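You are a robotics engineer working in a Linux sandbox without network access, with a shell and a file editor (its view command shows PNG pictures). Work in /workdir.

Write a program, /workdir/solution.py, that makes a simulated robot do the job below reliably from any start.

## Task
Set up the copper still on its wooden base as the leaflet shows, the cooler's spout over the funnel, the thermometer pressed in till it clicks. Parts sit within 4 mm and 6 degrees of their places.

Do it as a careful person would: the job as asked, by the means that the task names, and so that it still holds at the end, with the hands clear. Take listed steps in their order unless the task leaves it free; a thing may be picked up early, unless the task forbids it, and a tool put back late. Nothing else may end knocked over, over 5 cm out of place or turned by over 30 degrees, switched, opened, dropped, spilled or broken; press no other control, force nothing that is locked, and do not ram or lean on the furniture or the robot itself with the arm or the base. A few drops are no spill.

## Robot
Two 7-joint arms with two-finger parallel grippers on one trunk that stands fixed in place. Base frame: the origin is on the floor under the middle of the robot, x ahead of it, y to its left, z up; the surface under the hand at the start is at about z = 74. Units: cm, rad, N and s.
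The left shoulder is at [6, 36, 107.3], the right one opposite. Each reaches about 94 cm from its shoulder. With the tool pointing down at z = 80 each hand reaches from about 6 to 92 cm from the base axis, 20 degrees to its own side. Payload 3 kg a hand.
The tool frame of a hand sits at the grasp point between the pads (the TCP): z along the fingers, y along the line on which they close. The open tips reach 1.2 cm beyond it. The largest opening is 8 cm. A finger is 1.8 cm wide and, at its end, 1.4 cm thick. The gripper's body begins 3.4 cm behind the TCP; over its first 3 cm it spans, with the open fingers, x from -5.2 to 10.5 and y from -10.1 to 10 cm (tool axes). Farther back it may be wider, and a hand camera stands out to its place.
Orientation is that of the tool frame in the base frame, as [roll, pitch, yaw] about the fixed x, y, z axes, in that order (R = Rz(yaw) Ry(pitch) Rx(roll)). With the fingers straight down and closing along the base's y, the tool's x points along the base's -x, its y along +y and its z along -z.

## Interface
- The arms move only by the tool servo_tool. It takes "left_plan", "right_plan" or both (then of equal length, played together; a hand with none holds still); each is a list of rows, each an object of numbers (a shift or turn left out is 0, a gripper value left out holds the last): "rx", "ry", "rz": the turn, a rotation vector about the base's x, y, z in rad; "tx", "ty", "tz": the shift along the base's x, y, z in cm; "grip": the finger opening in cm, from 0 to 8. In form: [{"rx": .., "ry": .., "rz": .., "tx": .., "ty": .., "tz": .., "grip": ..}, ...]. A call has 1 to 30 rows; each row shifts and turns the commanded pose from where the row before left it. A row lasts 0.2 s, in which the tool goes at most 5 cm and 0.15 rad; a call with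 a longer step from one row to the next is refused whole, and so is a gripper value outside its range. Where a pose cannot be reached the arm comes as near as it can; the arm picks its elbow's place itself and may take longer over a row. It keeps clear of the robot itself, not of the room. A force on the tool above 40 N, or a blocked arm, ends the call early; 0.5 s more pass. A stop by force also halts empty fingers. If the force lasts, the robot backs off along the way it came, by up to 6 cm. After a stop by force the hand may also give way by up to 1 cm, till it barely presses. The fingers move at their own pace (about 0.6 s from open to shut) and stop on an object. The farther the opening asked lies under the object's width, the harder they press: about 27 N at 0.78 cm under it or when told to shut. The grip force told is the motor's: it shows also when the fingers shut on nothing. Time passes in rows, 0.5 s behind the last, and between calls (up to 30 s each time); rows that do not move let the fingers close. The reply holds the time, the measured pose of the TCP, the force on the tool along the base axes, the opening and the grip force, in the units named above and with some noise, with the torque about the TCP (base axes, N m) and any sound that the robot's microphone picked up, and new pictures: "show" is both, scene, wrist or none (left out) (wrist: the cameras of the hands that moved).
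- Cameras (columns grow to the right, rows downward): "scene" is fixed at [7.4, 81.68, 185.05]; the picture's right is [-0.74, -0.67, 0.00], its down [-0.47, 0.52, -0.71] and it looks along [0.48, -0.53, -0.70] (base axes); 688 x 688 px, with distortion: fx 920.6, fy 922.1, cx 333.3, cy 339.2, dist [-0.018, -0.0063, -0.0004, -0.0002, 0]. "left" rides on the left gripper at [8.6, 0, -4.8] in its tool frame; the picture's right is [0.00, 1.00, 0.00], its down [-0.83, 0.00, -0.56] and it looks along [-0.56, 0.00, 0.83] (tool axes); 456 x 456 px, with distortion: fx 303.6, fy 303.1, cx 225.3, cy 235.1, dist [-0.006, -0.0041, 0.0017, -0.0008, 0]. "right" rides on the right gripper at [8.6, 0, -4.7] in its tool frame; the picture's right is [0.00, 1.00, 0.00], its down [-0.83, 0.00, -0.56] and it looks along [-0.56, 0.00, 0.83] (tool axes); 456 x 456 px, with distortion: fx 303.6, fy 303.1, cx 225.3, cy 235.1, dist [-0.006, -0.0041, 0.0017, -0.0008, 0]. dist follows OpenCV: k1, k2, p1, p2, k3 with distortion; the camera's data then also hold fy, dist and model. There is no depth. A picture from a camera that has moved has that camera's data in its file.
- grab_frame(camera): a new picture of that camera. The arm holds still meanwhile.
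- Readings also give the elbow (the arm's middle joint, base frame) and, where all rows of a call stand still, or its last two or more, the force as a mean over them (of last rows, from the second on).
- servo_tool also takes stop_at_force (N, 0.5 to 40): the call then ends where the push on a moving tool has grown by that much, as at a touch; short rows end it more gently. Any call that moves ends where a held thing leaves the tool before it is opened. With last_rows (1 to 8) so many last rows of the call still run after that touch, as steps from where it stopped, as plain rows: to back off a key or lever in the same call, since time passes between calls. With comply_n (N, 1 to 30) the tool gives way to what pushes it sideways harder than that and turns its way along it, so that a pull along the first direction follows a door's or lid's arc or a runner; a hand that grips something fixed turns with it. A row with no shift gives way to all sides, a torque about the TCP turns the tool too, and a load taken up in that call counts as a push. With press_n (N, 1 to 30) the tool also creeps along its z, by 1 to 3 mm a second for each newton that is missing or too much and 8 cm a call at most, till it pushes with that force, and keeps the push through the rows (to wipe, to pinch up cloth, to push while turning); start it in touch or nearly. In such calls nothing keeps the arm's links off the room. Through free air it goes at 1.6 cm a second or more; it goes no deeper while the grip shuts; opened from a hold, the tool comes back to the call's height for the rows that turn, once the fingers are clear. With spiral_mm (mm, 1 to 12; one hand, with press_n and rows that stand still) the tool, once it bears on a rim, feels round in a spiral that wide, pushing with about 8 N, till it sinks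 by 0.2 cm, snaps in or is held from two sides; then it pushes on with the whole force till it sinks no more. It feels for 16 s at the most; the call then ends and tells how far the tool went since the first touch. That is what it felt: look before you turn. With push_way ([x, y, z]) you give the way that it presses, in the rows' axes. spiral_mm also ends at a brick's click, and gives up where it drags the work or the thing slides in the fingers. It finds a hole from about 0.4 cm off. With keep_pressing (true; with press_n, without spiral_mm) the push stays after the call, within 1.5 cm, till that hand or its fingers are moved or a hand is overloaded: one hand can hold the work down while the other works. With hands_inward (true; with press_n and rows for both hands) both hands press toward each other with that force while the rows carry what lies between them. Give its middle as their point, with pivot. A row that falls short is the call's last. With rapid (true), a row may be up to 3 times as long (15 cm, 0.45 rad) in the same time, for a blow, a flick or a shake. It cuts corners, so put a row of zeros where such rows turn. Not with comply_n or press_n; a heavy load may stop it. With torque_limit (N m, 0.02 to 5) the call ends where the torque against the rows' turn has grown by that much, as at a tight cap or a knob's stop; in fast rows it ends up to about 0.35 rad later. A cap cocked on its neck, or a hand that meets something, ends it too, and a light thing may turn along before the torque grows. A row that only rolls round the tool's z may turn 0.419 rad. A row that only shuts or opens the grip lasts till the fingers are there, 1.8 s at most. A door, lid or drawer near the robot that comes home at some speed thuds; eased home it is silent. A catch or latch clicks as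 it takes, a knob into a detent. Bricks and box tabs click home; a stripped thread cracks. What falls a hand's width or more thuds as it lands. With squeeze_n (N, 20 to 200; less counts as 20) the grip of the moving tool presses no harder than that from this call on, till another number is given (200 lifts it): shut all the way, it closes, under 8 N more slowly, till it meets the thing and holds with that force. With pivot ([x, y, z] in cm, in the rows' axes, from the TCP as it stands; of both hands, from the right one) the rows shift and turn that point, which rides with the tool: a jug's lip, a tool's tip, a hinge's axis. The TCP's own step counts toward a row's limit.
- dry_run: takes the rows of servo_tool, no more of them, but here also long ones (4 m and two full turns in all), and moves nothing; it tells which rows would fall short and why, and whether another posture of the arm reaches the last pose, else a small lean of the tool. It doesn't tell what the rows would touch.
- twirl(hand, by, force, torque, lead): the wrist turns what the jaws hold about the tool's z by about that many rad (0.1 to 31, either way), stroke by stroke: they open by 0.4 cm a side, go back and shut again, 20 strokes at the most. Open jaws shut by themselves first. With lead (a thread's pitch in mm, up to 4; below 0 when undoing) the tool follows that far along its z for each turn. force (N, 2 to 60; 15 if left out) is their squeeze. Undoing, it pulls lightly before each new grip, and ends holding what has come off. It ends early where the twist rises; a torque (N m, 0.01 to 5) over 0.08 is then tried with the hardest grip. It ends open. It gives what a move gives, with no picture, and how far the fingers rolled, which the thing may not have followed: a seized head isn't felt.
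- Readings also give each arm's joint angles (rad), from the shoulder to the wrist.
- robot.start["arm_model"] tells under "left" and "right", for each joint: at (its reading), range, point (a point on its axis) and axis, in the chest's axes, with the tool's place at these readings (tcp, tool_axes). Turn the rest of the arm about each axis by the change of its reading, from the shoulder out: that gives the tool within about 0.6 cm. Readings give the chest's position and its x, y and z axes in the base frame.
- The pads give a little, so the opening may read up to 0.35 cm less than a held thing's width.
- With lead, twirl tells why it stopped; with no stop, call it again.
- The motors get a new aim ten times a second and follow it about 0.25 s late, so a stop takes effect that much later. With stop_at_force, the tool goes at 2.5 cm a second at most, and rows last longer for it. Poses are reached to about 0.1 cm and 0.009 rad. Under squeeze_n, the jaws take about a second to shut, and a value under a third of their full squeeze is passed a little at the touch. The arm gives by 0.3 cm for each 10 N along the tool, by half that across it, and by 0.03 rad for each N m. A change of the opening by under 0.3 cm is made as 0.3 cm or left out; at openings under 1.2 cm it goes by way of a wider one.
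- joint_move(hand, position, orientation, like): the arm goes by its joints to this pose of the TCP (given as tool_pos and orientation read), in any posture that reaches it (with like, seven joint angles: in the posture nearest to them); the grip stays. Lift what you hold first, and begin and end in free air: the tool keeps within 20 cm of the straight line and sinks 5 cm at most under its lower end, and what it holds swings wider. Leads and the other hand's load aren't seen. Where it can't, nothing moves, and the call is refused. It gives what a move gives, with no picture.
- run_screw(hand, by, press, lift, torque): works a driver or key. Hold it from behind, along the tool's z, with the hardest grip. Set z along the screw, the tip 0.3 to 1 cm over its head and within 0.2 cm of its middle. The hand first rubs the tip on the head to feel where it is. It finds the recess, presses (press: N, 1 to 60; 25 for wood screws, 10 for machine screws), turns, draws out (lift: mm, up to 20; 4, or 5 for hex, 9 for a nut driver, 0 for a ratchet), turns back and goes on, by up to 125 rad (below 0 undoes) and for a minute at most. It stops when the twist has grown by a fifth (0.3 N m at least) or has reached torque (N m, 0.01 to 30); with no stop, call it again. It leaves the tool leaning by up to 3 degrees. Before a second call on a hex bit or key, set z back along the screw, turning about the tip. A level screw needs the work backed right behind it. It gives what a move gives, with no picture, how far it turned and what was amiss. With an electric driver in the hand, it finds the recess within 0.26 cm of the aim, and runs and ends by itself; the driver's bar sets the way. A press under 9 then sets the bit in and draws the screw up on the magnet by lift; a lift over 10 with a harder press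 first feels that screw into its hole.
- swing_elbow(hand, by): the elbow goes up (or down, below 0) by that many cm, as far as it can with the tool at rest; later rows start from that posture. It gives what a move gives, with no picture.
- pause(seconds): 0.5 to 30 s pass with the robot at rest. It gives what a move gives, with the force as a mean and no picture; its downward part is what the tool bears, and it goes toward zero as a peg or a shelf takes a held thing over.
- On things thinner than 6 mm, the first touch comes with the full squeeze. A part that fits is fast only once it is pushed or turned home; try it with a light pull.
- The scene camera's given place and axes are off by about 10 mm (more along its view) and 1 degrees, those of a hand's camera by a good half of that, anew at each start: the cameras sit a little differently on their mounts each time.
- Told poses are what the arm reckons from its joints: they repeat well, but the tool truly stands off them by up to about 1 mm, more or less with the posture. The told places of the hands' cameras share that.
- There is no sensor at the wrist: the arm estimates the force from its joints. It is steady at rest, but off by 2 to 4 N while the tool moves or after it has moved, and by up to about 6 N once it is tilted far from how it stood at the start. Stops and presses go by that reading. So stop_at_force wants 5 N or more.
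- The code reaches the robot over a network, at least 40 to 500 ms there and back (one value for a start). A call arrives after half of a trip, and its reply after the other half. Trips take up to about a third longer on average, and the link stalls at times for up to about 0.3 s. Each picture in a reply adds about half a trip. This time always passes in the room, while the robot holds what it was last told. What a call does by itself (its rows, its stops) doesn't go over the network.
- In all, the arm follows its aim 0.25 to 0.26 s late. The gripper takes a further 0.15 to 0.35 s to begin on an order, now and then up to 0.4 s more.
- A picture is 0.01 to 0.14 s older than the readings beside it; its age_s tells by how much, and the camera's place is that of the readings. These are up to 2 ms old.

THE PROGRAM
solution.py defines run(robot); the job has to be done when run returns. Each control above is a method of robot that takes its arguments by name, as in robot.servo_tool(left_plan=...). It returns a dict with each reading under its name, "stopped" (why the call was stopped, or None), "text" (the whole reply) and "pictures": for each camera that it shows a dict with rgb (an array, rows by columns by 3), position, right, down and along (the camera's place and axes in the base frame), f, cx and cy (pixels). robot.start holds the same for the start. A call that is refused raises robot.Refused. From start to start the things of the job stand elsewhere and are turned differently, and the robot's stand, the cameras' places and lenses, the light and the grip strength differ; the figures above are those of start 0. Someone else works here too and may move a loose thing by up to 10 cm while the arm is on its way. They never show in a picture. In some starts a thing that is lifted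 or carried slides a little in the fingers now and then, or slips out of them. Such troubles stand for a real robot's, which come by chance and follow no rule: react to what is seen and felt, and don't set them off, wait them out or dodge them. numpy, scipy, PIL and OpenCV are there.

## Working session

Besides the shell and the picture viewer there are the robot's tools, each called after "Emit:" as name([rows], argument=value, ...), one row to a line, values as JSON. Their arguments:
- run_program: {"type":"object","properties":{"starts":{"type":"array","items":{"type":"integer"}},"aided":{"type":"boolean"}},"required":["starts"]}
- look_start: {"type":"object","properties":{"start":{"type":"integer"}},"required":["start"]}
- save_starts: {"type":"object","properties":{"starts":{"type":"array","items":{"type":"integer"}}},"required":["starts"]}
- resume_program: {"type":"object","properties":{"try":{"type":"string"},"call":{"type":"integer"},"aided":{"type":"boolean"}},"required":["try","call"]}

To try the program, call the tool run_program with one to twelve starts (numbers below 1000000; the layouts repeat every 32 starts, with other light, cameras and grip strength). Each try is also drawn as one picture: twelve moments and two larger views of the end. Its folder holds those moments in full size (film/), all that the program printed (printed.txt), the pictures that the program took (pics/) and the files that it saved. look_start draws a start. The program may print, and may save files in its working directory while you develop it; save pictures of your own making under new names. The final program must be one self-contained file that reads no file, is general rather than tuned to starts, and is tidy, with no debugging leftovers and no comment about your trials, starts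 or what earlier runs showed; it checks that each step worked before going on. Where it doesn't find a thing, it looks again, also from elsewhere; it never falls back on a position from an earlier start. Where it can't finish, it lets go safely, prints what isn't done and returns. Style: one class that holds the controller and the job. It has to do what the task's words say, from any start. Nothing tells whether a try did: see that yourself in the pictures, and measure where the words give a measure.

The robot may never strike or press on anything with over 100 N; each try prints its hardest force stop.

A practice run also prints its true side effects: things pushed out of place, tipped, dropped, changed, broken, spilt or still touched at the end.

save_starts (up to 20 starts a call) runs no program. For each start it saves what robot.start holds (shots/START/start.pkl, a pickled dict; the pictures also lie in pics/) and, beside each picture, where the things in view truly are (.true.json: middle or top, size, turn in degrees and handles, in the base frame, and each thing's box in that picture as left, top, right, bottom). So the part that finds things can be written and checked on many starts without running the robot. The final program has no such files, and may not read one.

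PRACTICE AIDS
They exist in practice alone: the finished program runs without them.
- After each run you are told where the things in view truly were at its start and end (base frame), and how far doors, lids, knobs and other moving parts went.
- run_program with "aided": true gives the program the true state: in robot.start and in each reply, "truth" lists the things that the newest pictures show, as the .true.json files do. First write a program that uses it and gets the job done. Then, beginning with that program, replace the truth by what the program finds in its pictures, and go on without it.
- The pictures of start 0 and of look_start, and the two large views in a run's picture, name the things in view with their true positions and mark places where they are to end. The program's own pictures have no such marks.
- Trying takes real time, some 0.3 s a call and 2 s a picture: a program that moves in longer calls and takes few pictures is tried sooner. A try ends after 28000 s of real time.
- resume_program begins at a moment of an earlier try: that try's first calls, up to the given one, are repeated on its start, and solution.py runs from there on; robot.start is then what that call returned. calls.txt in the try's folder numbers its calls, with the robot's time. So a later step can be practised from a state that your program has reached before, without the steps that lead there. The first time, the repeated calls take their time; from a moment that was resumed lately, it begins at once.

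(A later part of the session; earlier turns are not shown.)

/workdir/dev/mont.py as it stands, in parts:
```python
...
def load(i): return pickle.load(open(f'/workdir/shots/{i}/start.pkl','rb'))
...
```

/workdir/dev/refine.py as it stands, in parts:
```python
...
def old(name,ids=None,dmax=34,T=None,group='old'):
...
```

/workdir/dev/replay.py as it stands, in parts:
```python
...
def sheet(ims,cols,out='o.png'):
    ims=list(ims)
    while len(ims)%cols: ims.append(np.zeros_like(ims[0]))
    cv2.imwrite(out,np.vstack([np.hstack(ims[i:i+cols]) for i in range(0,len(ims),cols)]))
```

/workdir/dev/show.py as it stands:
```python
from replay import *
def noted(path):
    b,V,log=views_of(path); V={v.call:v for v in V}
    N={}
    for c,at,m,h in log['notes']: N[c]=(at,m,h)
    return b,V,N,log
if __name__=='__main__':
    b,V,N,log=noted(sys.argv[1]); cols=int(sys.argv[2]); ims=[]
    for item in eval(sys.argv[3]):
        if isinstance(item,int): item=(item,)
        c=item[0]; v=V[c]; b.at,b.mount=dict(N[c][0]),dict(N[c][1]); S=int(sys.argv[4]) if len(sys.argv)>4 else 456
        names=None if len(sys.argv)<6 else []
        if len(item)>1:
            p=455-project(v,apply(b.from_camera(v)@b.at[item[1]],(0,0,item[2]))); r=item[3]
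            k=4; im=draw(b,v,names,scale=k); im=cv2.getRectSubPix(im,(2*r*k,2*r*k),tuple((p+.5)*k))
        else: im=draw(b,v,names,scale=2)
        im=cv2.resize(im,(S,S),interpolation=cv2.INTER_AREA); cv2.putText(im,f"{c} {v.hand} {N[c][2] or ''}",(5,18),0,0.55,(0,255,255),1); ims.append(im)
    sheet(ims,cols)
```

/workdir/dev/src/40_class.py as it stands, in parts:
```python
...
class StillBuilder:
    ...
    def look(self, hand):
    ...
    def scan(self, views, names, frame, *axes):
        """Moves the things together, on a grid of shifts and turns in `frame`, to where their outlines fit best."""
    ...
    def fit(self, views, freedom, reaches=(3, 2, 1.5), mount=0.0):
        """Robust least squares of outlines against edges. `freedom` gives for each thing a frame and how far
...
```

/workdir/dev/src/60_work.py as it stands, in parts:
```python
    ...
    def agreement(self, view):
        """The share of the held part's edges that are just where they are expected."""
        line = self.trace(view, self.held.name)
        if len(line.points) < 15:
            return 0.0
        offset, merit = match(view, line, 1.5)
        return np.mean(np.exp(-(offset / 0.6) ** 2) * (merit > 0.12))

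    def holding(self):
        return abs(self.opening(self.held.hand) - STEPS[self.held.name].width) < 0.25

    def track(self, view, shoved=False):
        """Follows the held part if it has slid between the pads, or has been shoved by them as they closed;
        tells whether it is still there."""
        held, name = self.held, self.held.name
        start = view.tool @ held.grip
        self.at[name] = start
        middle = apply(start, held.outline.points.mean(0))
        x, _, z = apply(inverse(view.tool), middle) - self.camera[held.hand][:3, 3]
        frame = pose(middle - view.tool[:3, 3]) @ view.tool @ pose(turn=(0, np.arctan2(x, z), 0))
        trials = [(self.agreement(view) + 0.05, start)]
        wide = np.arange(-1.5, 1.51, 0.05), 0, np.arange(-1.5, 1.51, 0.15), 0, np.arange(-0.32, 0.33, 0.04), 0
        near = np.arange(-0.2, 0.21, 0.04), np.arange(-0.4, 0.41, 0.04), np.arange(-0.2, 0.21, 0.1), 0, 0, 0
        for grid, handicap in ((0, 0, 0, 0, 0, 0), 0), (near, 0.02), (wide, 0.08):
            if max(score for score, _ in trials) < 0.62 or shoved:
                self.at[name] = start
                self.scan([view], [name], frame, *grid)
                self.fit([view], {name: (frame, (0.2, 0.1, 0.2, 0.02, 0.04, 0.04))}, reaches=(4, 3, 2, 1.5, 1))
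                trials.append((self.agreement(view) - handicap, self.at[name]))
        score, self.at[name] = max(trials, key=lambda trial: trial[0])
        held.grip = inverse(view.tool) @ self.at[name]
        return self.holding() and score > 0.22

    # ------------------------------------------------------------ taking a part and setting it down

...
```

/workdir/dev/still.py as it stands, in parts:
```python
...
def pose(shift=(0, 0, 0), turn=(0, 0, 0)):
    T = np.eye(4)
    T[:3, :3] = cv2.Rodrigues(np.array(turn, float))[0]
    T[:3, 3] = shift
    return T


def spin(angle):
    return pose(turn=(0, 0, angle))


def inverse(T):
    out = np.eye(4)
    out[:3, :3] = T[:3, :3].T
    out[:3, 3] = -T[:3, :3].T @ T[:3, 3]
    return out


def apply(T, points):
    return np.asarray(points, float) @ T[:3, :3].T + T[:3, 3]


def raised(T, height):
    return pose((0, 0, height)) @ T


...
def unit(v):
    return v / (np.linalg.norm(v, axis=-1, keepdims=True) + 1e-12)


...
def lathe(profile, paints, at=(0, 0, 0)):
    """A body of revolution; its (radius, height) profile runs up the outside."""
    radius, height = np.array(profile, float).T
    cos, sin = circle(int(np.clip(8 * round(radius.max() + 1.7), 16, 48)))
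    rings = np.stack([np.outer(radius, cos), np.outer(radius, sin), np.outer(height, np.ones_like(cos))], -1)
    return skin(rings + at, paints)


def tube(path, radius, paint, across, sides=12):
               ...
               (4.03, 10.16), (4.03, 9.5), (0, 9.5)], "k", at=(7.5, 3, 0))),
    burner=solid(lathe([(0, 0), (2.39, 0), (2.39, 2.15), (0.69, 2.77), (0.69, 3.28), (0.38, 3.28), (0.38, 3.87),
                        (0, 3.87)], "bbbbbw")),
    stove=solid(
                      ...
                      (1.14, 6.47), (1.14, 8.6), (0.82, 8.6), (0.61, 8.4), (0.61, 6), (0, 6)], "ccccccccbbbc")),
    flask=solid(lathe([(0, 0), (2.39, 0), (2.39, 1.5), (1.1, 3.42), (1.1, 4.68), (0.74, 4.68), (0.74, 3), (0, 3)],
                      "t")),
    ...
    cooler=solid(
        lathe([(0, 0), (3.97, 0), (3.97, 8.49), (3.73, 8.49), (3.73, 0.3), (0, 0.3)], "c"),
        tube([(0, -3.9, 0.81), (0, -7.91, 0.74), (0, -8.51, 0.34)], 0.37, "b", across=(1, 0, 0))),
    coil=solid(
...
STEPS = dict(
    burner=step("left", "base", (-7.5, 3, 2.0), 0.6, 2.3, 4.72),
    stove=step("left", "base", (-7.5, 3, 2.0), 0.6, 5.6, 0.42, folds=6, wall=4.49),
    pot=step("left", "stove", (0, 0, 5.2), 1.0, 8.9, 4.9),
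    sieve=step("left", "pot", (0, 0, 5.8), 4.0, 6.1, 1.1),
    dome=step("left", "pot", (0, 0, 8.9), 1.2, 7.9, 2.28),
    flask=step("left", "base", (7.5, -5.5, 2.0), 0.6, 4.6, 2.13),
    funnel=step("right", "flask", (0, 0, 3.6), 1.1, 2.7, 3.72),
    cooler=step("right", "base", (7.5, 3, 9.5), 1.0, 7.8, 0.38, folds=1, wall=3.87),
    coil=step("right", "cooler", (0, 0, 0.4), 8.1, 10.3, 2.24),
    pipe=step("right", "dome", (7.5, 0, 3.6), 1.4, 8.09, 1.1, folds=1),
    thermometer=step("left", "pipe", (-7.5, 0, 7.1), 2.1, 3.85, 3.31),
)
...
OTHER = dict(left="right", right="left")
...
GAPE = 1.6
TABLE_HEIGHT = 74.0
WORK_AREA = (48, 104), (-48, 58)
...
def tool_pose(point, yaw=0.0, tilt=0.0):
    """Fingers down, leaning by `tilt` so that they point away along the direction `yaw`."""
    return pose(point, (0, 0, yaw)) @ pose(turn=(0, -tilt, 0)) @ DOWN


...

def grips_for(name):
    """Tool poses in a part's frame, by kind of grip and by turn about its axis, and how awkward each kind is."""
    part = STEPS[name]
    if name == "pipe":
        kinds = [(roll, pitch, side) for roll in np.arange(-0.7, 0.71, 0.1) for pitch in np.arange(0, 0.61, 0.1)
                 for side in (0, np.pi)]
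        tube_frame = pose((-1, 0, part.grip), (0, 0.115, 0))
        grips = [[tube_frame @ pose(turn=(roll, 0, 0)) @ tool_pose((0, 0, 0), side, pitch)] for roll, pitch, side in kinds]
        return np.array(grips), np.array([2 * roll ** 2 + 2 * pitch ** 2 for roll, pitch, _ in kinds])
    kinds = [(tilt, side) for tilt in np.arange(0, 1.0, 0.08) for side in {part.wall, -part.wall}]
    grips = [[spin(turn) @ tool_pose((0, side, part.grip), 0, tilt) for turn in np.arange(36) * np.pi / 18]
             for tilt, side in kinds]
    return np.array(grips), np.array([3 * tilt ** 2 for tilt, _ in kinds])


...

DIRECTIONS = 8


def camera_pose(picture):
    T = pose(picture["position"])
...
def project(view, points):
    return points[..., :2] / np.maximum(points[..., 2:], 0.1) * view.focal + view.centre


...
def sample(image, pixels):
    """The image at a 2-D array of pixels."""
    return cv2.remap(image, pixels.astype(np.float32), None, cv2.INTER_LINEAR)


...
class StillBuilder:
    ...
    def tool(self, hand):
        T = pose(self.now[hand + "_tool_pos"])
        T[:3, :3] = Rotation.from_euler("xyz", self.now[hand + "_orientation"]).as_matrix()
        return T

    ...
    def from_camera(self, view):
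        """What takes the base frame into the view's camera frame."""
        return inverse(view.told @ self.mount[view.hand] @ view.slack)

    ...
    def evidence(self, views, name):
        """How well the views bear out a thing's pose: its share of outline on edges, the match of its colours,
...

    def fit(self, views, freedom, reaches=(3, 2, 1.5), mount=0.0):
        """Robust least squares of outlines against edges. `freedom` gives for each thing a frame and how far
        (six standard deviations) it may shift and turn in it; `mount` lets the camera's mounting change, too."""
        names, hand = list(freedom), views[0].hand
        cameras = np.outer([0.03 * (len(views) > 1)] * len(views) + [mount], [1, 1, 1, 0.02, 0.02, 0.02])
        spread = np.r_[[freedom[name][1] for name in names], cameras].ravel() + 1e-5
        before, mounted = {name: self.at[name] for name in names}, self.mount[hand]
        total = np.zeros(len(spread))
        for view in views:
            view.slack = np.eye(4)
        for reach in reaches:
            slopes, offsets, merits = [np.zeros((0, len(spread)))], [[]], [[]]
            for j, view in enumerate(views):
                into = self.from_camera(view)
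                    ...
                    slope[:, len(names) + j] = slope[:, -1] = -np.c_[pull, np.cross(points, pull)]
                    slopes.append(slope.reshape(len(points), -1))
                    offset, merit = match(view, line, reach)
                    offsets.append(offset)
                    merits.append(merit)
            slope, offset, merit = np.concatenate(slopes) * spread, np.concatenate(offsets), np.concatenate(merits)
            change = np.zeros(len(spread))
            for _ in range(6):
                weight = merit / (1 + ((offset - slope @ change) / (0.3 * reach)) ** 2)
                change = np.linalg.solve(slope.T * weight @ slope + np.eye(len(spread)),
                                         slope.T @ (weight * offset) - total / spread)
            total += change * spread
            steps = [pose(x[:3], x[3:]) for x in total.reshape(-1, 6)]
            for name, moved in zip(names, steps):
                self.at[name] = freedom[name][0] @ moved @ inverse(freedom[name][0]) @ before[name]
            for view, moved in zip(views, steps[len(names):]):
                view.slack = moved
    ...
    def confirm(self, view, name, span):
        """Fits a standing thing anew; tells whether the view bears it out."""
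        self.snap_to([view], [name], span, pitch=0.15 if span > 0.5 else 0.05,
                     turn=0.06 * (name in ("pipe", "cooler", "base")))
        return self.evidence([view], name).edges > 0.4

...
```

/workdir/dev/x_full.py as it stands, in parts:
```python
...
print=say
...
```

```bash
cd /workdir/dev && python show.py ../runs/013_start13 3 "[(137,'flask',2.3,70),(140,'flask',2.3,110),(184,'flask',2.3,70),(32,'burner',2,75),(35,'burner',2,130),(218,)]" 480 && grep -A28 "^== cooler" ../runs/013_start13/dev.txt | cut -c1-150 | head -34
```

```text
== cooler right cost 0.9 call 208 q [ 0.27 -0.01]
  confirm 210 cooler [ 83.91 -19.57  -0.  ] y-79.4 l0.0 d [-0.32  0.19 -0.  ] e0.79 c0.32 n359 TRUE d[-0.1  -0.01  0.05] tilt0 
  confirm 213 cooler [ 84.06 -19.49  -0.  ] y-80.6 l0.0 d [0.15 0.08 0.  ] e0.80 c0.53 n192 TRUE d[0.05 0.12 0.05] tilt0 
  track 215 w0.40 a0.16>0.66 n207 d [-0.1   0.04  0.18] [-0.35  0.75  0.58] TRUE d[-0.27 -0.02  0.16] tilt0 
  track 218 w0.40 a0.24>0.67 n210 d [ 0.07  0.08 -0.16] [-0.    0.46  0.88] TRUE d[-0.08 -0.03  0.08] tilt1 
    seat base e0.29 d[ 0.09 -0.08  0.05]
  track 220 w0.40 a0.61>0.61 n210 TRUE d[-0.12 -0.08  0.12] tilt1 
    seat base e0.27 d[ 0.06 -0.05  0.05]
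   [call 222] STOP stopped in row 8 (right hand): touch
  track 223 w0.40 a0.48>0.58 n210 d [-0.02 -0.02  0.01] [-0.3   0.46 -0.08] TRUE d[-0.11 -0.01  0.11] tilt2 
   [call 225] STOP stopped in row 5 (right hand): touch
  track 226 w0.40 a0.29>0.63 n210 d [-0.01 -0.03  0.03] [-0.24  0.09 -0.07] TRUE d[-0.12 -0.08  0.17] tilt1 
  lowered [ 0.1 -0.1  1. ]
  track 228 w0.40 a0.56>0.66 n210 d [ 0.    0.01 -0.06] [-0.45  0.66  0.04] TRUE d[-0.06 -0.03  0.08] tilt1 
    seat base e0.31 d[ 0.07 -0.01  0.05]
  track 230 w0.40 a0.56>0.65 n210 d [ 0.01  0.01 -0.01] [ 0.18 -0.24  0.02] TRUE d[-0.03 -0.    0.1 ] tilt3 
    seat base e0.31 d[0.09 0.01 0.05]
   [call 232] STOP stopped in row 8 (right hand): touch
  track 233 w0.40 a0.44>0.58 n210 d [-0.01 -0.01  0.02] [-0.11  0.12 -0.07] TRUE d[-0.03 -0.05  0.15] tilt3 
   [call 235] STOP stopped in row 6 (right hand): touch
  track 236 w0.40 a0.25>0.61 n209 d [ 0.04 -0.01  0.02] [ 0.14 -0.57  0.16] TRUE d[-0.15 -0.08  0.1 ] tilt3 
  lowered [0.13 0.   0.9 ]
  track 238 w0.40 a0.27>0.63 n210 d [-0.02  0.02 -0.03] [-0.03  0.37 -0.04] TRUE d[-0.03 -0.05  0.13] tilt3 
    seat base e0.31 d[0.03 0.02 0.05]
  track 240 w0.40 a0.55>0.67 n210 d [-0.02 -0.   -0.01] [-0.12  0.24 -0.13] TRUE d[-0.06  0.05  0.13] tilt3 
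    seat base e0.30 d[0.05 0.05 0.05]
   [call 242] STOP stopped in row 8 (right hand): touch
  track 243 w0.40 a0.11>0.58 n209 d [ 0.04 -0.02  0.04] [ 0.21 -0.73  0.21] TRUE d[-0.09 -0.1   0.05] tilt3 
   [call 245] STOP stopped in row 5 (right hand): touch
--
== cooler right cost 0.9 call 287 q [0.27 0.01]
  confirm 289 cooler [ 83.93 -19.51   0.04] y-75.8 l0.0 d [-0.07 -0.01 -0.  ] e0.72 c0.32 n355 TRUE d[-0.15 -0.18  0.09] tilt0 
  confirm 292 cooler [ 84.09 -19.43   0.04] y-80.4 l0.0 d [0.16 0.08 0.  ] e0.88 c0.50 n194 TRUE d[-0.02  0.07  0.09] tilt0 
  track 294 w0.42 a0.09>0.73 n222 d [-0.1   0.18  0.09] [-0.24  0.47  0.08] TRUE d[-0.09 -0.2   0.1 ] tilt0 
```

View /workdir/dev/o.png

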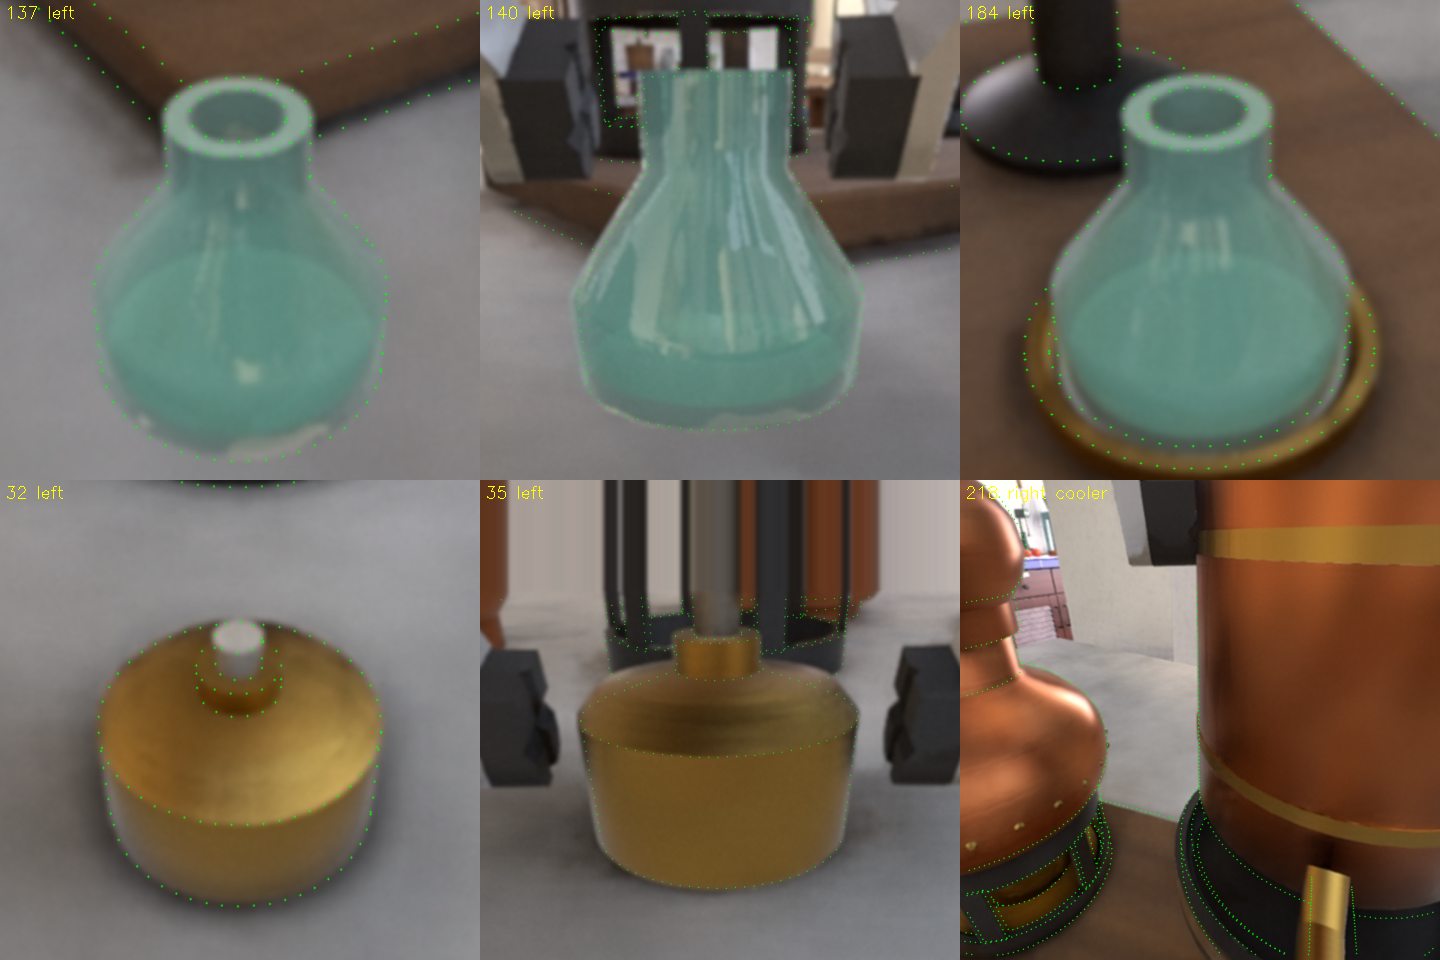

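```bash
cd /workdir/dev && cat > t_unwrap.py <<'E'
from show import *
G=pickle.load(open('gba.pkl','rb')); ims=[]
import re
for run in ['../runs/013_start13','../runs/013_start16','../runs/013_start10']:
    b,V,N,log=noted(run); txt=open(run+'/dev.txt').read()
    for c in [int(x) for x in re.findall(r'confirm (\d+) cooler',txt)][:2]:
        v=V[c]; b.mount={h:G['mounts'][run,h] for h in OTHER}
        keys=[k for k in G['poses'] if k[:2]==(run,'cooler') and len(k)==3 and k[2]<=c]
        T=pose(-G['W'][run,v.hand])@G['poses'][max(keys,key=lambda k:k[2])]
        M=b.from_camera(v)@T; e=inverse(M)[:3,3]; a0=np.arctan2(e[1],e[0])
        z,a=np.meshgrid(np.arange(8.6,-.1,-.01),a0+np.linspace(-.9,.9,200),indexing='ij')
        P=np.stack([3.97*np.cos(a),3.97*np.sin(a),z],-1); im=sample(v.rgb,project(v,apply(M,P)))
        f=np.log(im.astype(float)+4); g=np.median(f[...,1]-f[...,0],axis=1); d=cv2.GaussianBlur(np.gradient(g)[:,None],(1,0),sigmaX=0,sigmaY=3)[:,0]
        k=[i for i in range(5,len(d)-5) if abs(d[i])==abs(d[i-5:i+6]).max() and abs(d[i])>.008]; print(run[-7:],c,z[k,0],np.sign(d[k]))
        ims.append(im[...,::-1].copy())
sheet(ims,6)
E
python t_unwrap.py; grep cooler shapes.tpl
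```

```text
start13 210 [8.36 6.98 6.57] [-1.  1. -1.]
start13 213 [7.53 7.13 6.71 2.47 2.05] [-1.  1. -1.  1. -1.]
start16 180 [7.05] [1.]
start16 183 [8.43 7.1  6.68 2.46] [-1.  1. -1.  1.]
start10 200 [7.06 6.66] [ 1. -1.]
start10 203 [8.42 7.12 6.71 2.47 2.06 0.06] [-1.  1. -1.  1. -1.  1.]
cooler: lathe([(0, 0), ({a=4}, 0), (${a}, {b=8.48}), ({c=3.75}, ${b}), (${c}, 0.3), (0, 0.3)], "c")
cooler: tube([(0, -3.9, {d=0.77}), (0, -{e=7.9}, {f=0.69}), (0, -{g=8.5}, {h=0.32})], {i=0.37}, "b", across=(1, 0, 0))
```

View /workdir/dev/o.png

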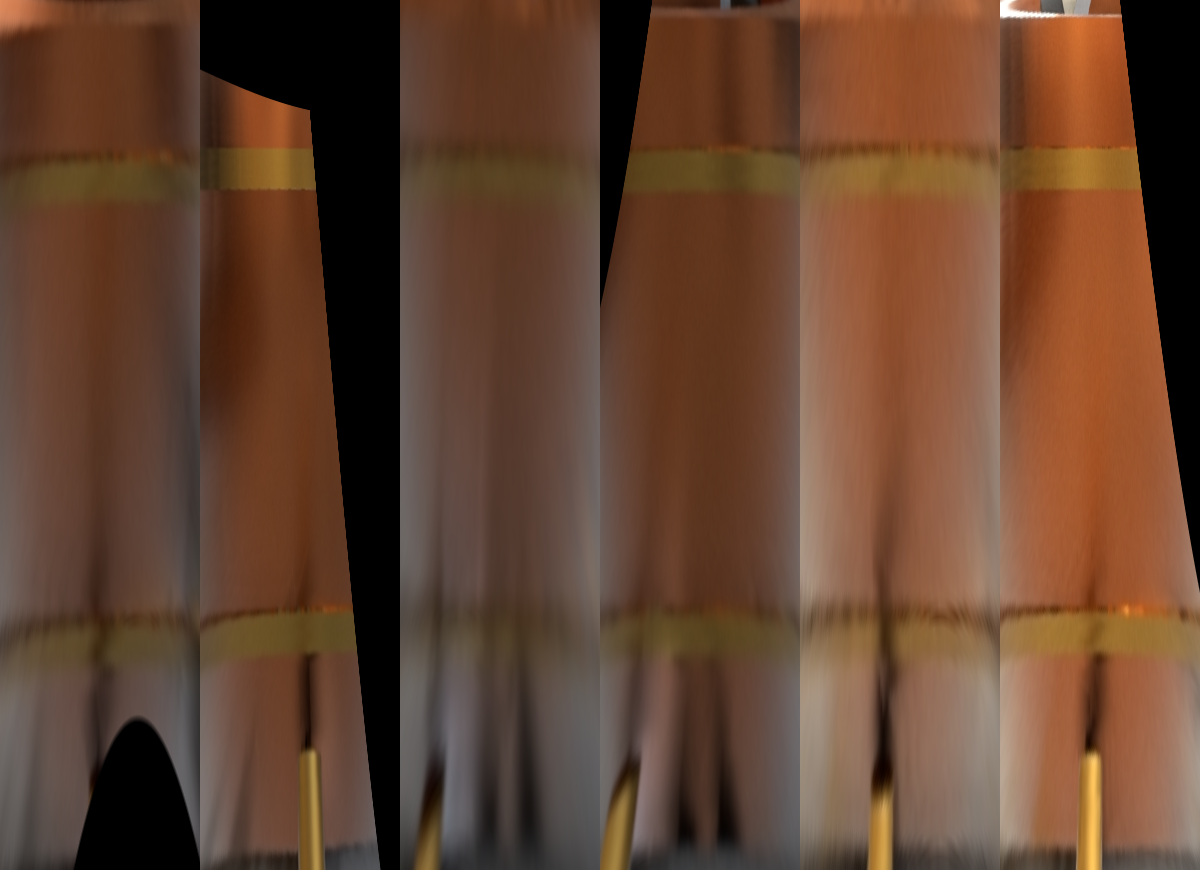

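```bash
cd /workdir/dev && python - <<'E'
s=open('shapes.tpl').read()
s=s.replace('cooler: tube(','cooler: lathe([(3.9, {j=2.1}), ({k=4.03}, ${j}), (${k}, {l=2.5}), (3.9, ${l})], "b")\ncooler: lathe([(3.9, {m=6.7}), (${k}, ${m}), (${k}, {n=7.1}), (3.9, ${n})], "b")\ncooler: tube(')
open('shapes.tpl','w').write(s)
E
timeout 500 python gba.py ../runs/013_start{10,13,16} 2>&1 | cut -c1-260 | grep "^cooler\|^flask\|^burner\|^1.5\|^coil"; timeout 500 python gba.py ../runs/013_start{1,7,11} 2>&1 | cut -c1-260 | grep "^cooler\|^flask\|^burner\|^coil\|dM"; grep "^flask\|^burner" shapes.tpl
```

```text
1.5 248864 8s base 0.73 burner 0.70 stove 0.60 pot 0.65 sieve 0.78 dome 0.68 flask 0.55 funnel 0.82 cooler 0.78 coil 0.62 pipe 0.75 thermometer 0.71 holder 0.82 block 0.82
1.5 248971 9s base 0.73 burner 0.71 stove 0.60 pot 0.65 sieve 0.78 dome 0.68 flask 0.55 funnel 0.82 cooler 0.78 coil 0.62 pipe 0.75 thermometer 0.71 holder 0.82 block 0.82
burner a=2.39(-0.01) b=2.12(+0.02) c=0.68(-0.02) d=2.73(-0.05) e=3.24(-0.06) f=0.38(-0.01) g=3.85(-0.02)
flask a=2.40(-0.00) b=1.54(+0.07) c=1.11(+0.01) d=3.38(-0.04) e=4.66(+0.01) f=0.73(-0.02)
cooler a=3.97(-0.03) b=8.41(-0.07) c=3.74(-0.01) j=2.10(-0.00) k=4.04(+0.01) l=2.50(-0.00) m=6.71(+0.01) n=7.11(+0.01) d=0.84(+0.07) e=7.91(+0.01) f=0.67(-0.02) g=8.50(-0.00) h=0.32(-0.00) i=0.38(+0.01)
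coil a=3.22(+0.00) b=1.10(+0.02) c=6.23(+0.01) d=0.34(-0.02) e=1.20(+0.00) f=2.02(-0.03) g=6.54(-0.04) h=0.21(-0.04) i=0.31(-0.07) j=7.10(-0.05) k=3.54(-0.00) l=0.03(-0.22) m=2.74(-0.01) n=8.49(-0.01) o=1.13(-0.01) p=9.06(+0.01) q=11.16(-0.04) r=0.83(-0.00) s=
burner a=2.39(-0.01) b=2.13(+0.03) c=0.69(-0.01) d=2.75(-0.03) e=3.25(-0.05) f=0.37(-0.02) g=3.86(-0.01)
flask a=2.39(-0.01) b=1.57(+0.10) c=1.10(-0.00) d=3.40(-0.02) e=4.67(+0.02) f=0.74(-0.01)
cooler a=3.97(-0.03) b=8.46(-0.02) c=3.72(-0.03) j=2.16(+0.06) k=4.03(-0.00) l=2.57(+0.07) m=6.77(+0.07) n=7.17(+0.07) d=0.83(+0.06) e=7.91(+0.01) f=0.75(+0.06) g=8.51(+0.01) h=0.33(+0.01) i=0.37(+0.00)
coil a=3.22(+0.00) b=1.09(+0.01) c=6.22(+0.00) d=0.35(-0.01) e=1.21(+0.01) f=2.02(-0.03) g=6.48(-0.10) h=0.25(-0.00) i=0.35(-0.03) j=7.12(-0.03) k=3.53(-0.01) l=0.03(-0.22) m=2.74(-0.01) n=8.48(-0.02) o=1.14(-0.00) p=9.07(+0.02) q=11.17(-0.03) r=0.82(-0.01) s=
start1 left dM [-0.05  0.01 -0.02] [ 0.04 -0.02 -0.04] W [-0.01  0.03 -0.04]
start1 right dM [ 0.01  0.01 -0.09] [-0.06  0.    0.01] W [-0.02 -0.   -0.13]
start7 left dM [-0.02  0.04 -0.  ] [ 0.03 -0.04  0.07] W [ 0.01 -0.   -0.06]
start7 right dM [-0.03  0.    0.01] [ 0.02  0.03 -0.  ] W [-0.03 -0.   -0.03]
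tart11 left dM [-0.01 -0.02 -0.01] [0.01 0.01 0.  ] W [-0.04 -0.01 -0.05]
tart11 right dM [ 0.02 -0.04  0.01] [-0.01 -0.01  0.07] W [-0.01  0.04 -0.01]
burner: lathe([(0, 0), ({a=2.4}, 0), (${a}, {b=2.1}), ({c=0.7}, {d=2.78}), (${c}, {e=3.3}), ({f=0.39}, ${e}), (${f}, {g=3.87}), (0, ${g})], "bbbbbw")
flask: lathe([(0, 0), ({a=2.4}, 0), (${a}, {b=1.47}), ({c=1.1}, {d=3.42}), (${c}, {e=4.65}), ({f=0.75}, ${e}), (${f}, 3), (0, 3)], "t")
```

```bash
cd /workdir/dev && cp -r src src_013 && python - <<'E'
import re
def sub(path, old, new, count=1):
    s=open(path).read(); assert s.count(old)>=1,(path,old[:60]); open(path,'w').write(s.replace(old,new,count))
M,J,C,S,W=['src/'+n for n in('20_models.py','25_job.py','40_class.py','50_survey.py','60_work.py')]
sub(M,'''        lathe([(0, 0), (3.97, 0), (3.97, 8.49), (3.73, 8.49), (3.73, 0.3), (0, 0.3)], "c"),
        tube([(0, -3.9, 0.81), (0, -7.91, 0.74), (0, -8.51, 0.34)]''','''        lathe([(0, 0), (3.97, 0), (3.97, 8.44), (3.73, 8.44), (3.73, 0.3), (0, 0.3)], "c"),
        *(lathe([(3.9, z), (4.04, z), (4.04, z + 0.4), (3.9, z + 0.4)], "b") for z in (2.12, 6.72)),
        tube([(0, -3.9, 0.83), (0, -7.91, 0.71), (0, -8.51, 0.33)]''')
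sub(M,'''[(0, 0), (2.39, 0), (2.39, 2.15), (0.69, 2.77), (0.69, 3.28), (0.38, 3.28), (0.38, 3.87),
                        (0, 3.87)]''','''[(0, 0), (2.39, 0), (2.39, 2.13), (0.69, 2.75), (0.69, 3.25), (0.38, 3.25), (0.38, 3.86),
                        (0, 3.86)]''')
sub(M,'(2.39, 1.5), (1.1, 3.42), (1.1, 4.68), (0.74, 4.68)','(2.39, 1.55), (1.1, 3.4), (1.1, 4.67), (0.74, 4.67)')
sub(J,'TABLE_HEIGHT = 74.0','TABLE_HEIGHT = 74.05')
sub(J,'0.6, 2.3, 4.72)','0.6, 2.05, 4.72)'); sub(J,'0.6, 5.6, 0.42','0.6, 5.4, 0.42'); sub(J,'1.1, 2.7, 3.72','1.1, 2.55, 3.72')
sub(J,'1.0, 7.8, 0.38','1.0, 7.5, 0.38'); sub(J,'2.1, 3.85, 3.31','2.1, 3.7, 3.31')
sub(J,'''    grips = [[spin(turn) @ tool_pose((0, side, part.grip), 0, tilt) for turn in np.arange(36) * np.pi / 18]
             for tilt, side in kinds]''','''    grips = [[spin(turn) @ tool_pose((0, side, part.grip + 1.2 * (np.cos(tilt) - 1) + 0.9 * np.sin(tilt)), 0, tilt)
              for turn in np.arange(36) * np.pi / 18] for tilt, side in kinds]''')
sub(J,"\n\n\n\ndef grips_for","\n\ndef grips_for")
sub(C,'''        cameras = np.outer([0.03 * (len(views) > 1)] * len(views) + [mount], [1, 1, 1, 0.02, 0.02, 0.02])
''','''        cameras = [slack * np.array(SLACK)] * len(views) + [mount * np.array([1, 1, 1, 0.02, 0.02, 0.02])]
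''')
sub(C,'reaches=(3, 2, 1.5), mount=0.0):','reaches=(3, 2, 1.5), mount=0.0, slack=True):')
sub(C,'weight = merit / (1 +','weight = TRUST * merit / (1 +')
sub('src/30_pictures.py','DIRECTIONS = 8\n','DIRECTIONS = 8\nTRUST = 0.1\nSLACK = 0.03, 0.03, 0.06, 0.0007, 0.0007, 0.0007\n')
E
./build.sh x_full.py
cat > t_single.py <<'E'
# single-view accuracy of standing things vs BA poses
from gba import *
import still
G=pickle.load(open('gba.pkl','rb')); cases=[]
for run in sorted({k[0] for k in G['mounts']}):
    b,V,N,log=noted(run); txt=open(run+'/dev.txt').read()
    for c,name in re.findall(r'confirm (\d+) (\w+)',txt):
        c=int(c); v=V[c]
        keys=[k for k in G['poses'] if k[:2]==(run,name) and len(k)==3 and k[2]<=c]
        if not keys: continue
        T=pose(-G['W'][run,v.hand])@G['poses'][max(keys,key=lambda k:k[2])]
        if np.linalg.norm(T[:3,3]-N[c][0][name][:3,3])>1: continue
        loc=apply(inverse(v.tool),apply(T,(0,0,STEPS[name].grip)))
        kind='close' if loc[2]<2.5 and np.linalg.norm(loc)<6 else 'seat' if c>[int(x) for x in re.findall(r'confirm (\d+) '+name,txt)][0]+6 else 'near'
        cases.append((b,v,name,kind,T,{n:raised(A,.05) for n,A in N[c][0].items()}))
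for trust,slack in eval(sys.argv[1]):
    still.TRUST=trust; still.SLACK=np.array([slack[0],slack[0],slack[1],.0007,.0007,.0007]); out=defaultdict(list); np.random.seed(0)
    for b,v,name,kind,T,at in cases:
        b.at=dict(at); v.slack=np.eye(4)
        b.at[name]=pose([*T[:2,3]+np.random.randn(2)*.1,b.at[name][2,3]])@pose(-b.at[name][:3,3])@b.at[name]
        b.confirm(v,name,.45); d=b.at[name][:3,3]-T[:3,3]; fw=unit(-v.tool[:2,0])
        out[kind,name].append([d[:2]@fw,d[:2]@[-fw[1],fw[0]],b.evidence([v],name).edges])
    print(trust,slack)
    for kind in('near','close','seat'):
        X=np.concatenate([out[kind,n] for n in STEPS if out[kind,n]])
        print(' ',kind,'rms',np.sqrt((X[:,:2]**2).mean(0)).round(3).tolist(),'emin %.2f'%X[:,2].min(),' '.join('%s %+.2f'%(n[:4],max(np.array(out[kind,n])[:,0],key=abs)) for n in STEPS if out[kind,n]))
E
A="[(1,(0,0)),(.1,(.03,.06)),(.1,(.03,.2)),(.3,(.02,.1))]"; python t_single.py "$A"; python gba.py ../runs/013_start{10,13,16} >/dev/null;  python t_single.py "$A"
```

```text
1 (0, 0)
  near rms [0.05, 0.048] emin 0.60 burn +0.02 stov +0.05 pot -0.13 siev -0.04 dome -0.07 flas +0.15 funn +0.03 cool +0.06 coil +0.09 pipe +0.06 ther +0.02
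  close rms [0.077, 0.041] emin 0.52 burn +0.11 stov -0.05 pot -0.14 siev -0.09 dome -0.06 flas +0.12 funn +0.14 cool +0.17 coil +0.09 pipe +0.03 ther +0.05
  seat rms [0.076, 0.039] emin 0.48 burn -0.04 stov -0.01 pot -0.09 siev -0.04 dome -0.06 flas +0.10 funn +0.05 cool +0.11 coil +0.31 pipe +0.06 ther -0.05
0.1 (0.03, 0.06)
  near rms [0.051, 0.048] emin 0.60 burn +0.02 stov +0.06 pot -0.14 siev -0.05 dome -0.07 flas +0.14 funn -0.03 cool +0.06 coil +0.09 pipe +0.06 ther +0.02
  close rms [0.076, 0.04] emin 0.55 burn +0.11 stov -0.05 pot -0.16 siev -0.08 dome -0.07 flas +0.12 funn +0.12 cool +0.17 coil +0.09 pipe +0.03 ther -0.05
  seat rms [0.078, 0.038] emin 0.50 burn -0.04 stov -0.01 pot -0.09 siev -0.04 dome -0.06 flas +0.11 funn +0.05 cool +0.11 coil +0.32 pipe +0.06 ther -0.05
0.1 (0.03, 0.2)
  near rms [0.051, 0.047] emin 0.60 burn +0.02 stov +0.06 pot -0.15 siev -0.06 dome -0.08 flas +0.13 funn -0.03 cool +0.06 coil +0.09 pipe +0.05 ther +0.03
  close rms [0.082, 0.04] emin 0.55 burn +0.11 stov -0.05 pot -0.17 siev -0.08 dome -0.08 flas +0.14 funn +0.10 cool +0.21 coil +0.09 pipe +0.08 ther -0.07
  seat rms [0.077, 0.039] emin 0.51 burn -0.04 stov -0.01 pot -0.08 siev -0.04 dome -0.05 flas +0.11 funn +0.05 cool +0.15 coil +0.32 pipe +0.05 ther -0.05
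0.3 (0.02, 0.1)
  near rms [0.05, 0.047] emin 0.59 burn +0.02 stov +0.06 pot -0.15 siev -0.06 dome -0.08 flas +0.13 funn -0.03 cool +0.06 coil +0.09 pipe +0.05 ther +0.03
  close rms [0.081, 0.039] emin 0.55 burn +0.11 stov -0.05 pot -0.17 siev -0.08 dome -0.08 flas +0.13 funn +0.10 cool +0.20 coil +0.09 pipe +0.07 ther -0.07
  seat rms [0.076, 0.038] emin 0.47 burn -0.04 stov -0.01 pot -0.09 siev -0.04 dome -0.05 flas +0.11 funn +0.05 cool +0.14 coil +0.32 pipe +0.06 ther -0.05
1 (0, 0)
  near rms [0.043, 0.032] emin 0.57 burn +0.02 stov -0.03 pot -0.08 siev -0.12 dome -0.07 flas +0.05 funn -0.03 cool +0.04 coil -0.06 pipe -0.07 ther -0.04
  close rms [0.085, 0.029] emin 0.45 burn +0.08 stov -0.04 pot -0.18 siev -0.08 dome -0.05 flas +0.17 funn -0.15 cool -0.15 coil +0.02 pipe -0.00 ther -0.02
  seat rms [0.063, 0.036] emin 0.43 burn +0.02 stov -0.03 pot -0.14 siev -0.06 dome -0.09 flas +0.03 funn +0.04 cool -0.11 coil +0.26 pipe -0.02 ther -0.03
0.1 (0.03, 0.06)
  near rms [0.044, 0.031] emin 0.57 burn +0.02 stov -0.02 pot -0.08 siev -0.12 dome -0.07 flas +0.05 funn -0.03 cool +0.05 coil -0.06 pipe -0.07 ther -0.04
  close rms [0.083, 0.028] emin 0.45 burn +0.07 stov -0.04 pot -0.19 siev -0.07 dome -0.05 flas +0.17 funn -0.12 cool -0.15 coil +0.02 pipe +0.00 ther -0.02
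  seat rms [0.064, 0.036] emin 0.43 burn +0.03 stov -0.02 pot -0.13 siev -0.06 dome -0.09 flas +0.03 funn +0.04 cool -0.11 coil +0.26 pipe -0.02 ther -0.03
0.1 (0.03, 0.2)
  near rms [0.053, 0.03] emin 0.57 burn +0.03 stov -0.02 pot -0.11 siev -0.13 dome -0.07 flas +0.05 funn -0.04 cool +0.08 coil -0.05 pipe -0.05 ther -0.03
  close rms [0.092, 0.026] emin 0.45 burn +0.06 stov -0.05 pot -0.23 siev -0.07 dome -0.06 flas +0.19 funn -0.12 cool -0.19 coil +0.06 pipe +0.02 ther -0.02
  seat rms [0.092, 0.032] emin 0.43 burn +0.03 stov -0.02 pot -0.12 siev -0.06 dome -0.09 flas +0.04 funn +0.04 cool -0.29 coil +0.27 pipe -0.04 ther -0.03
0.3 (0.02, 0.1)
  near rms [0.051, 0.031] emin 0.57 burn +0.02 stov -0.02 pot -0.10 siev -0.13 dome -0.07 flas +0.05 funn -0.04 cool +0.07 coil -0.06 pipe -0.06 ther -0.03
  close rms [0.089, 0.026] emin 0.45 burn +0.06 stov -0.05 pot -0.22 siev -0.07 dome -0.06 flas +0.18 funn -0.12 cool -0.18 coil +0.06 pipe +0.02 ther -0.02
  seat rms [0.085, 0.032] emin 0.43 burn +0.03 stov -0.02 pot -0.12 siev -0.06 dome -0.09 flas +0.04 funn +0.03 cool -0.25 coil +0.26 pipe -0.03 ther -0.03
```

```bash
cd /workdir/dev && python - <<'E'
import re
def sub(path, old, new, count=1):
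    s=open(path).read(); assert s.count(old)>=1,(path,old[:60]); open(path,'w').write(s.replace(old,new,count))
def between(path,a,b,new):
    s=open(path).read(); i=s.index(a); j=s.index(b,i); open(path,'w').write(s[:i]+new+s[j:])
M,J,C,S,W=['src/'+n for n in('20_models.py','25_job.py','40_class.py','50_survey.py','60_work.py')]
sub(C,'''        cameras = [slack * np.array(SLACK)] * len(views) + [mount * np.array([1, 1, 1, 0.02, 0.02, 0.02])]
''','''        cameras = np.outer([0.03 * (len(views) > 1)] * len(views) + [mount], [1, 1, 1, 0.02, 0.02, 0.02])
''')
sub(C,'reaches=(3, 2, 1.5), mount=0.0, slack=True):','reaches=(3, 2, 1.5), mount=0.0):')
sub('src/30_pictures.py','SLACK = 0.03, 0.03, 0.06, 0.0007, 0.0007, 0.0007\n','')
between(W,'    def track(','    # ------------------------------------------------------------ taking','''    def track(self, shoved=False):
        """Follows the held part if it has slid between the pads, or has been shoved by them as they closed."""
        held, name = self.held, self.held.name
        view = self.look(held.hand)
        if not self.holding():
            raise Slipped
        start = self.at[name] = held.home if shoved else view.tool @ held.grip
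        frame = view.tool @ pose(turn=(0, np.arctan2(-view.tool[2, 0], -view.tool[2, 2]), 0))
        sink = np.arange(-0.4, 1.8, 0.04)
        guesses = (0, (0, 0, 0, 0, 0, 0)), (0.02, (0, 0, sink, 0, (-0.03, 0, 0.03), 0)), (
            0.12, (np.arange(-0.9, 0.91, 0.06), 0, sink[::2], 0, np.arange(-0.32, 0.33, 0.04), 0))
        freedom = 0.03, 0.03, 0.05, 0.005, 0.01, 0.015
        if shoved:
            guesses, freedom = [(0, (0, np.arange(-0.6, 0.61, 0.03), 0, 0, 0, 0))], (0.03, 0.1, 0.01, 0.004, 0.004, 0.02)
        trials = [(self.agreement(view) + 0.05, start)]
        for handicap, grid in guesses:
            if max(score for score, _ in trials) < 0.62 or shoved:
                self.at[name] = start
                self.scan([view], [name], frame, *grid)
                self.fit([view], {name: (frame, freedom)}, reaches=(4, 3, 2, 1.5, 1))
                trials.append((self.agreement(view) - handicap, self.at[name]))
        self.at[name] = max(trials, key=lambda trial: trial[0])[1]
        held.grip = inverse(view.tool) @ self.at[name]
        return view

''')
E
cat t_track.py
```

```text
from show import *
import re
for run in sys.argv[1:]:
    b,V,N,log=noted(run); txt=open(run+'/dev.txt').read()
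    for block in txt.split('== ')[1:]:
        name=block.split()[0]; cs=[int(c) for c in re.findall(r'feel (\d+)',block)]
        if len(cs)<2: continue
        v=V[cs[0]]; b.held=None; b.at,b.mount=dict(N[cs[0]][0]),dict(N[cs[0]][1])
        b.fit([v],{name:(b.at[name],(.2,.2,.2,.02,.02,.02))})
        line=b.learn(v,name,b.at[name]); b.held=Record(name=name,hand=v.hand,grip=inverse(v.tool)@b.at[name],outline=line); b.holding=lambda:True; out=[]
        for c in cs[1:4]:
            v=V[c]; b.at=dict(N[c][0]); a=b.at[name]=v.tool@b.held.grip; e0=b.agreement(v); t=time.time(); b.track(v); d=difference(a,b.at[name])
            out.append('%.2f'%e0+('>%.2f %s %s'%(b.agreement(v),d[0],np.degrees(d[1]).round(1)) if abs(d[0]).max()>1e-6 else ''))
        print(run[-1],name,len(line.points),' | '.join(out))
```

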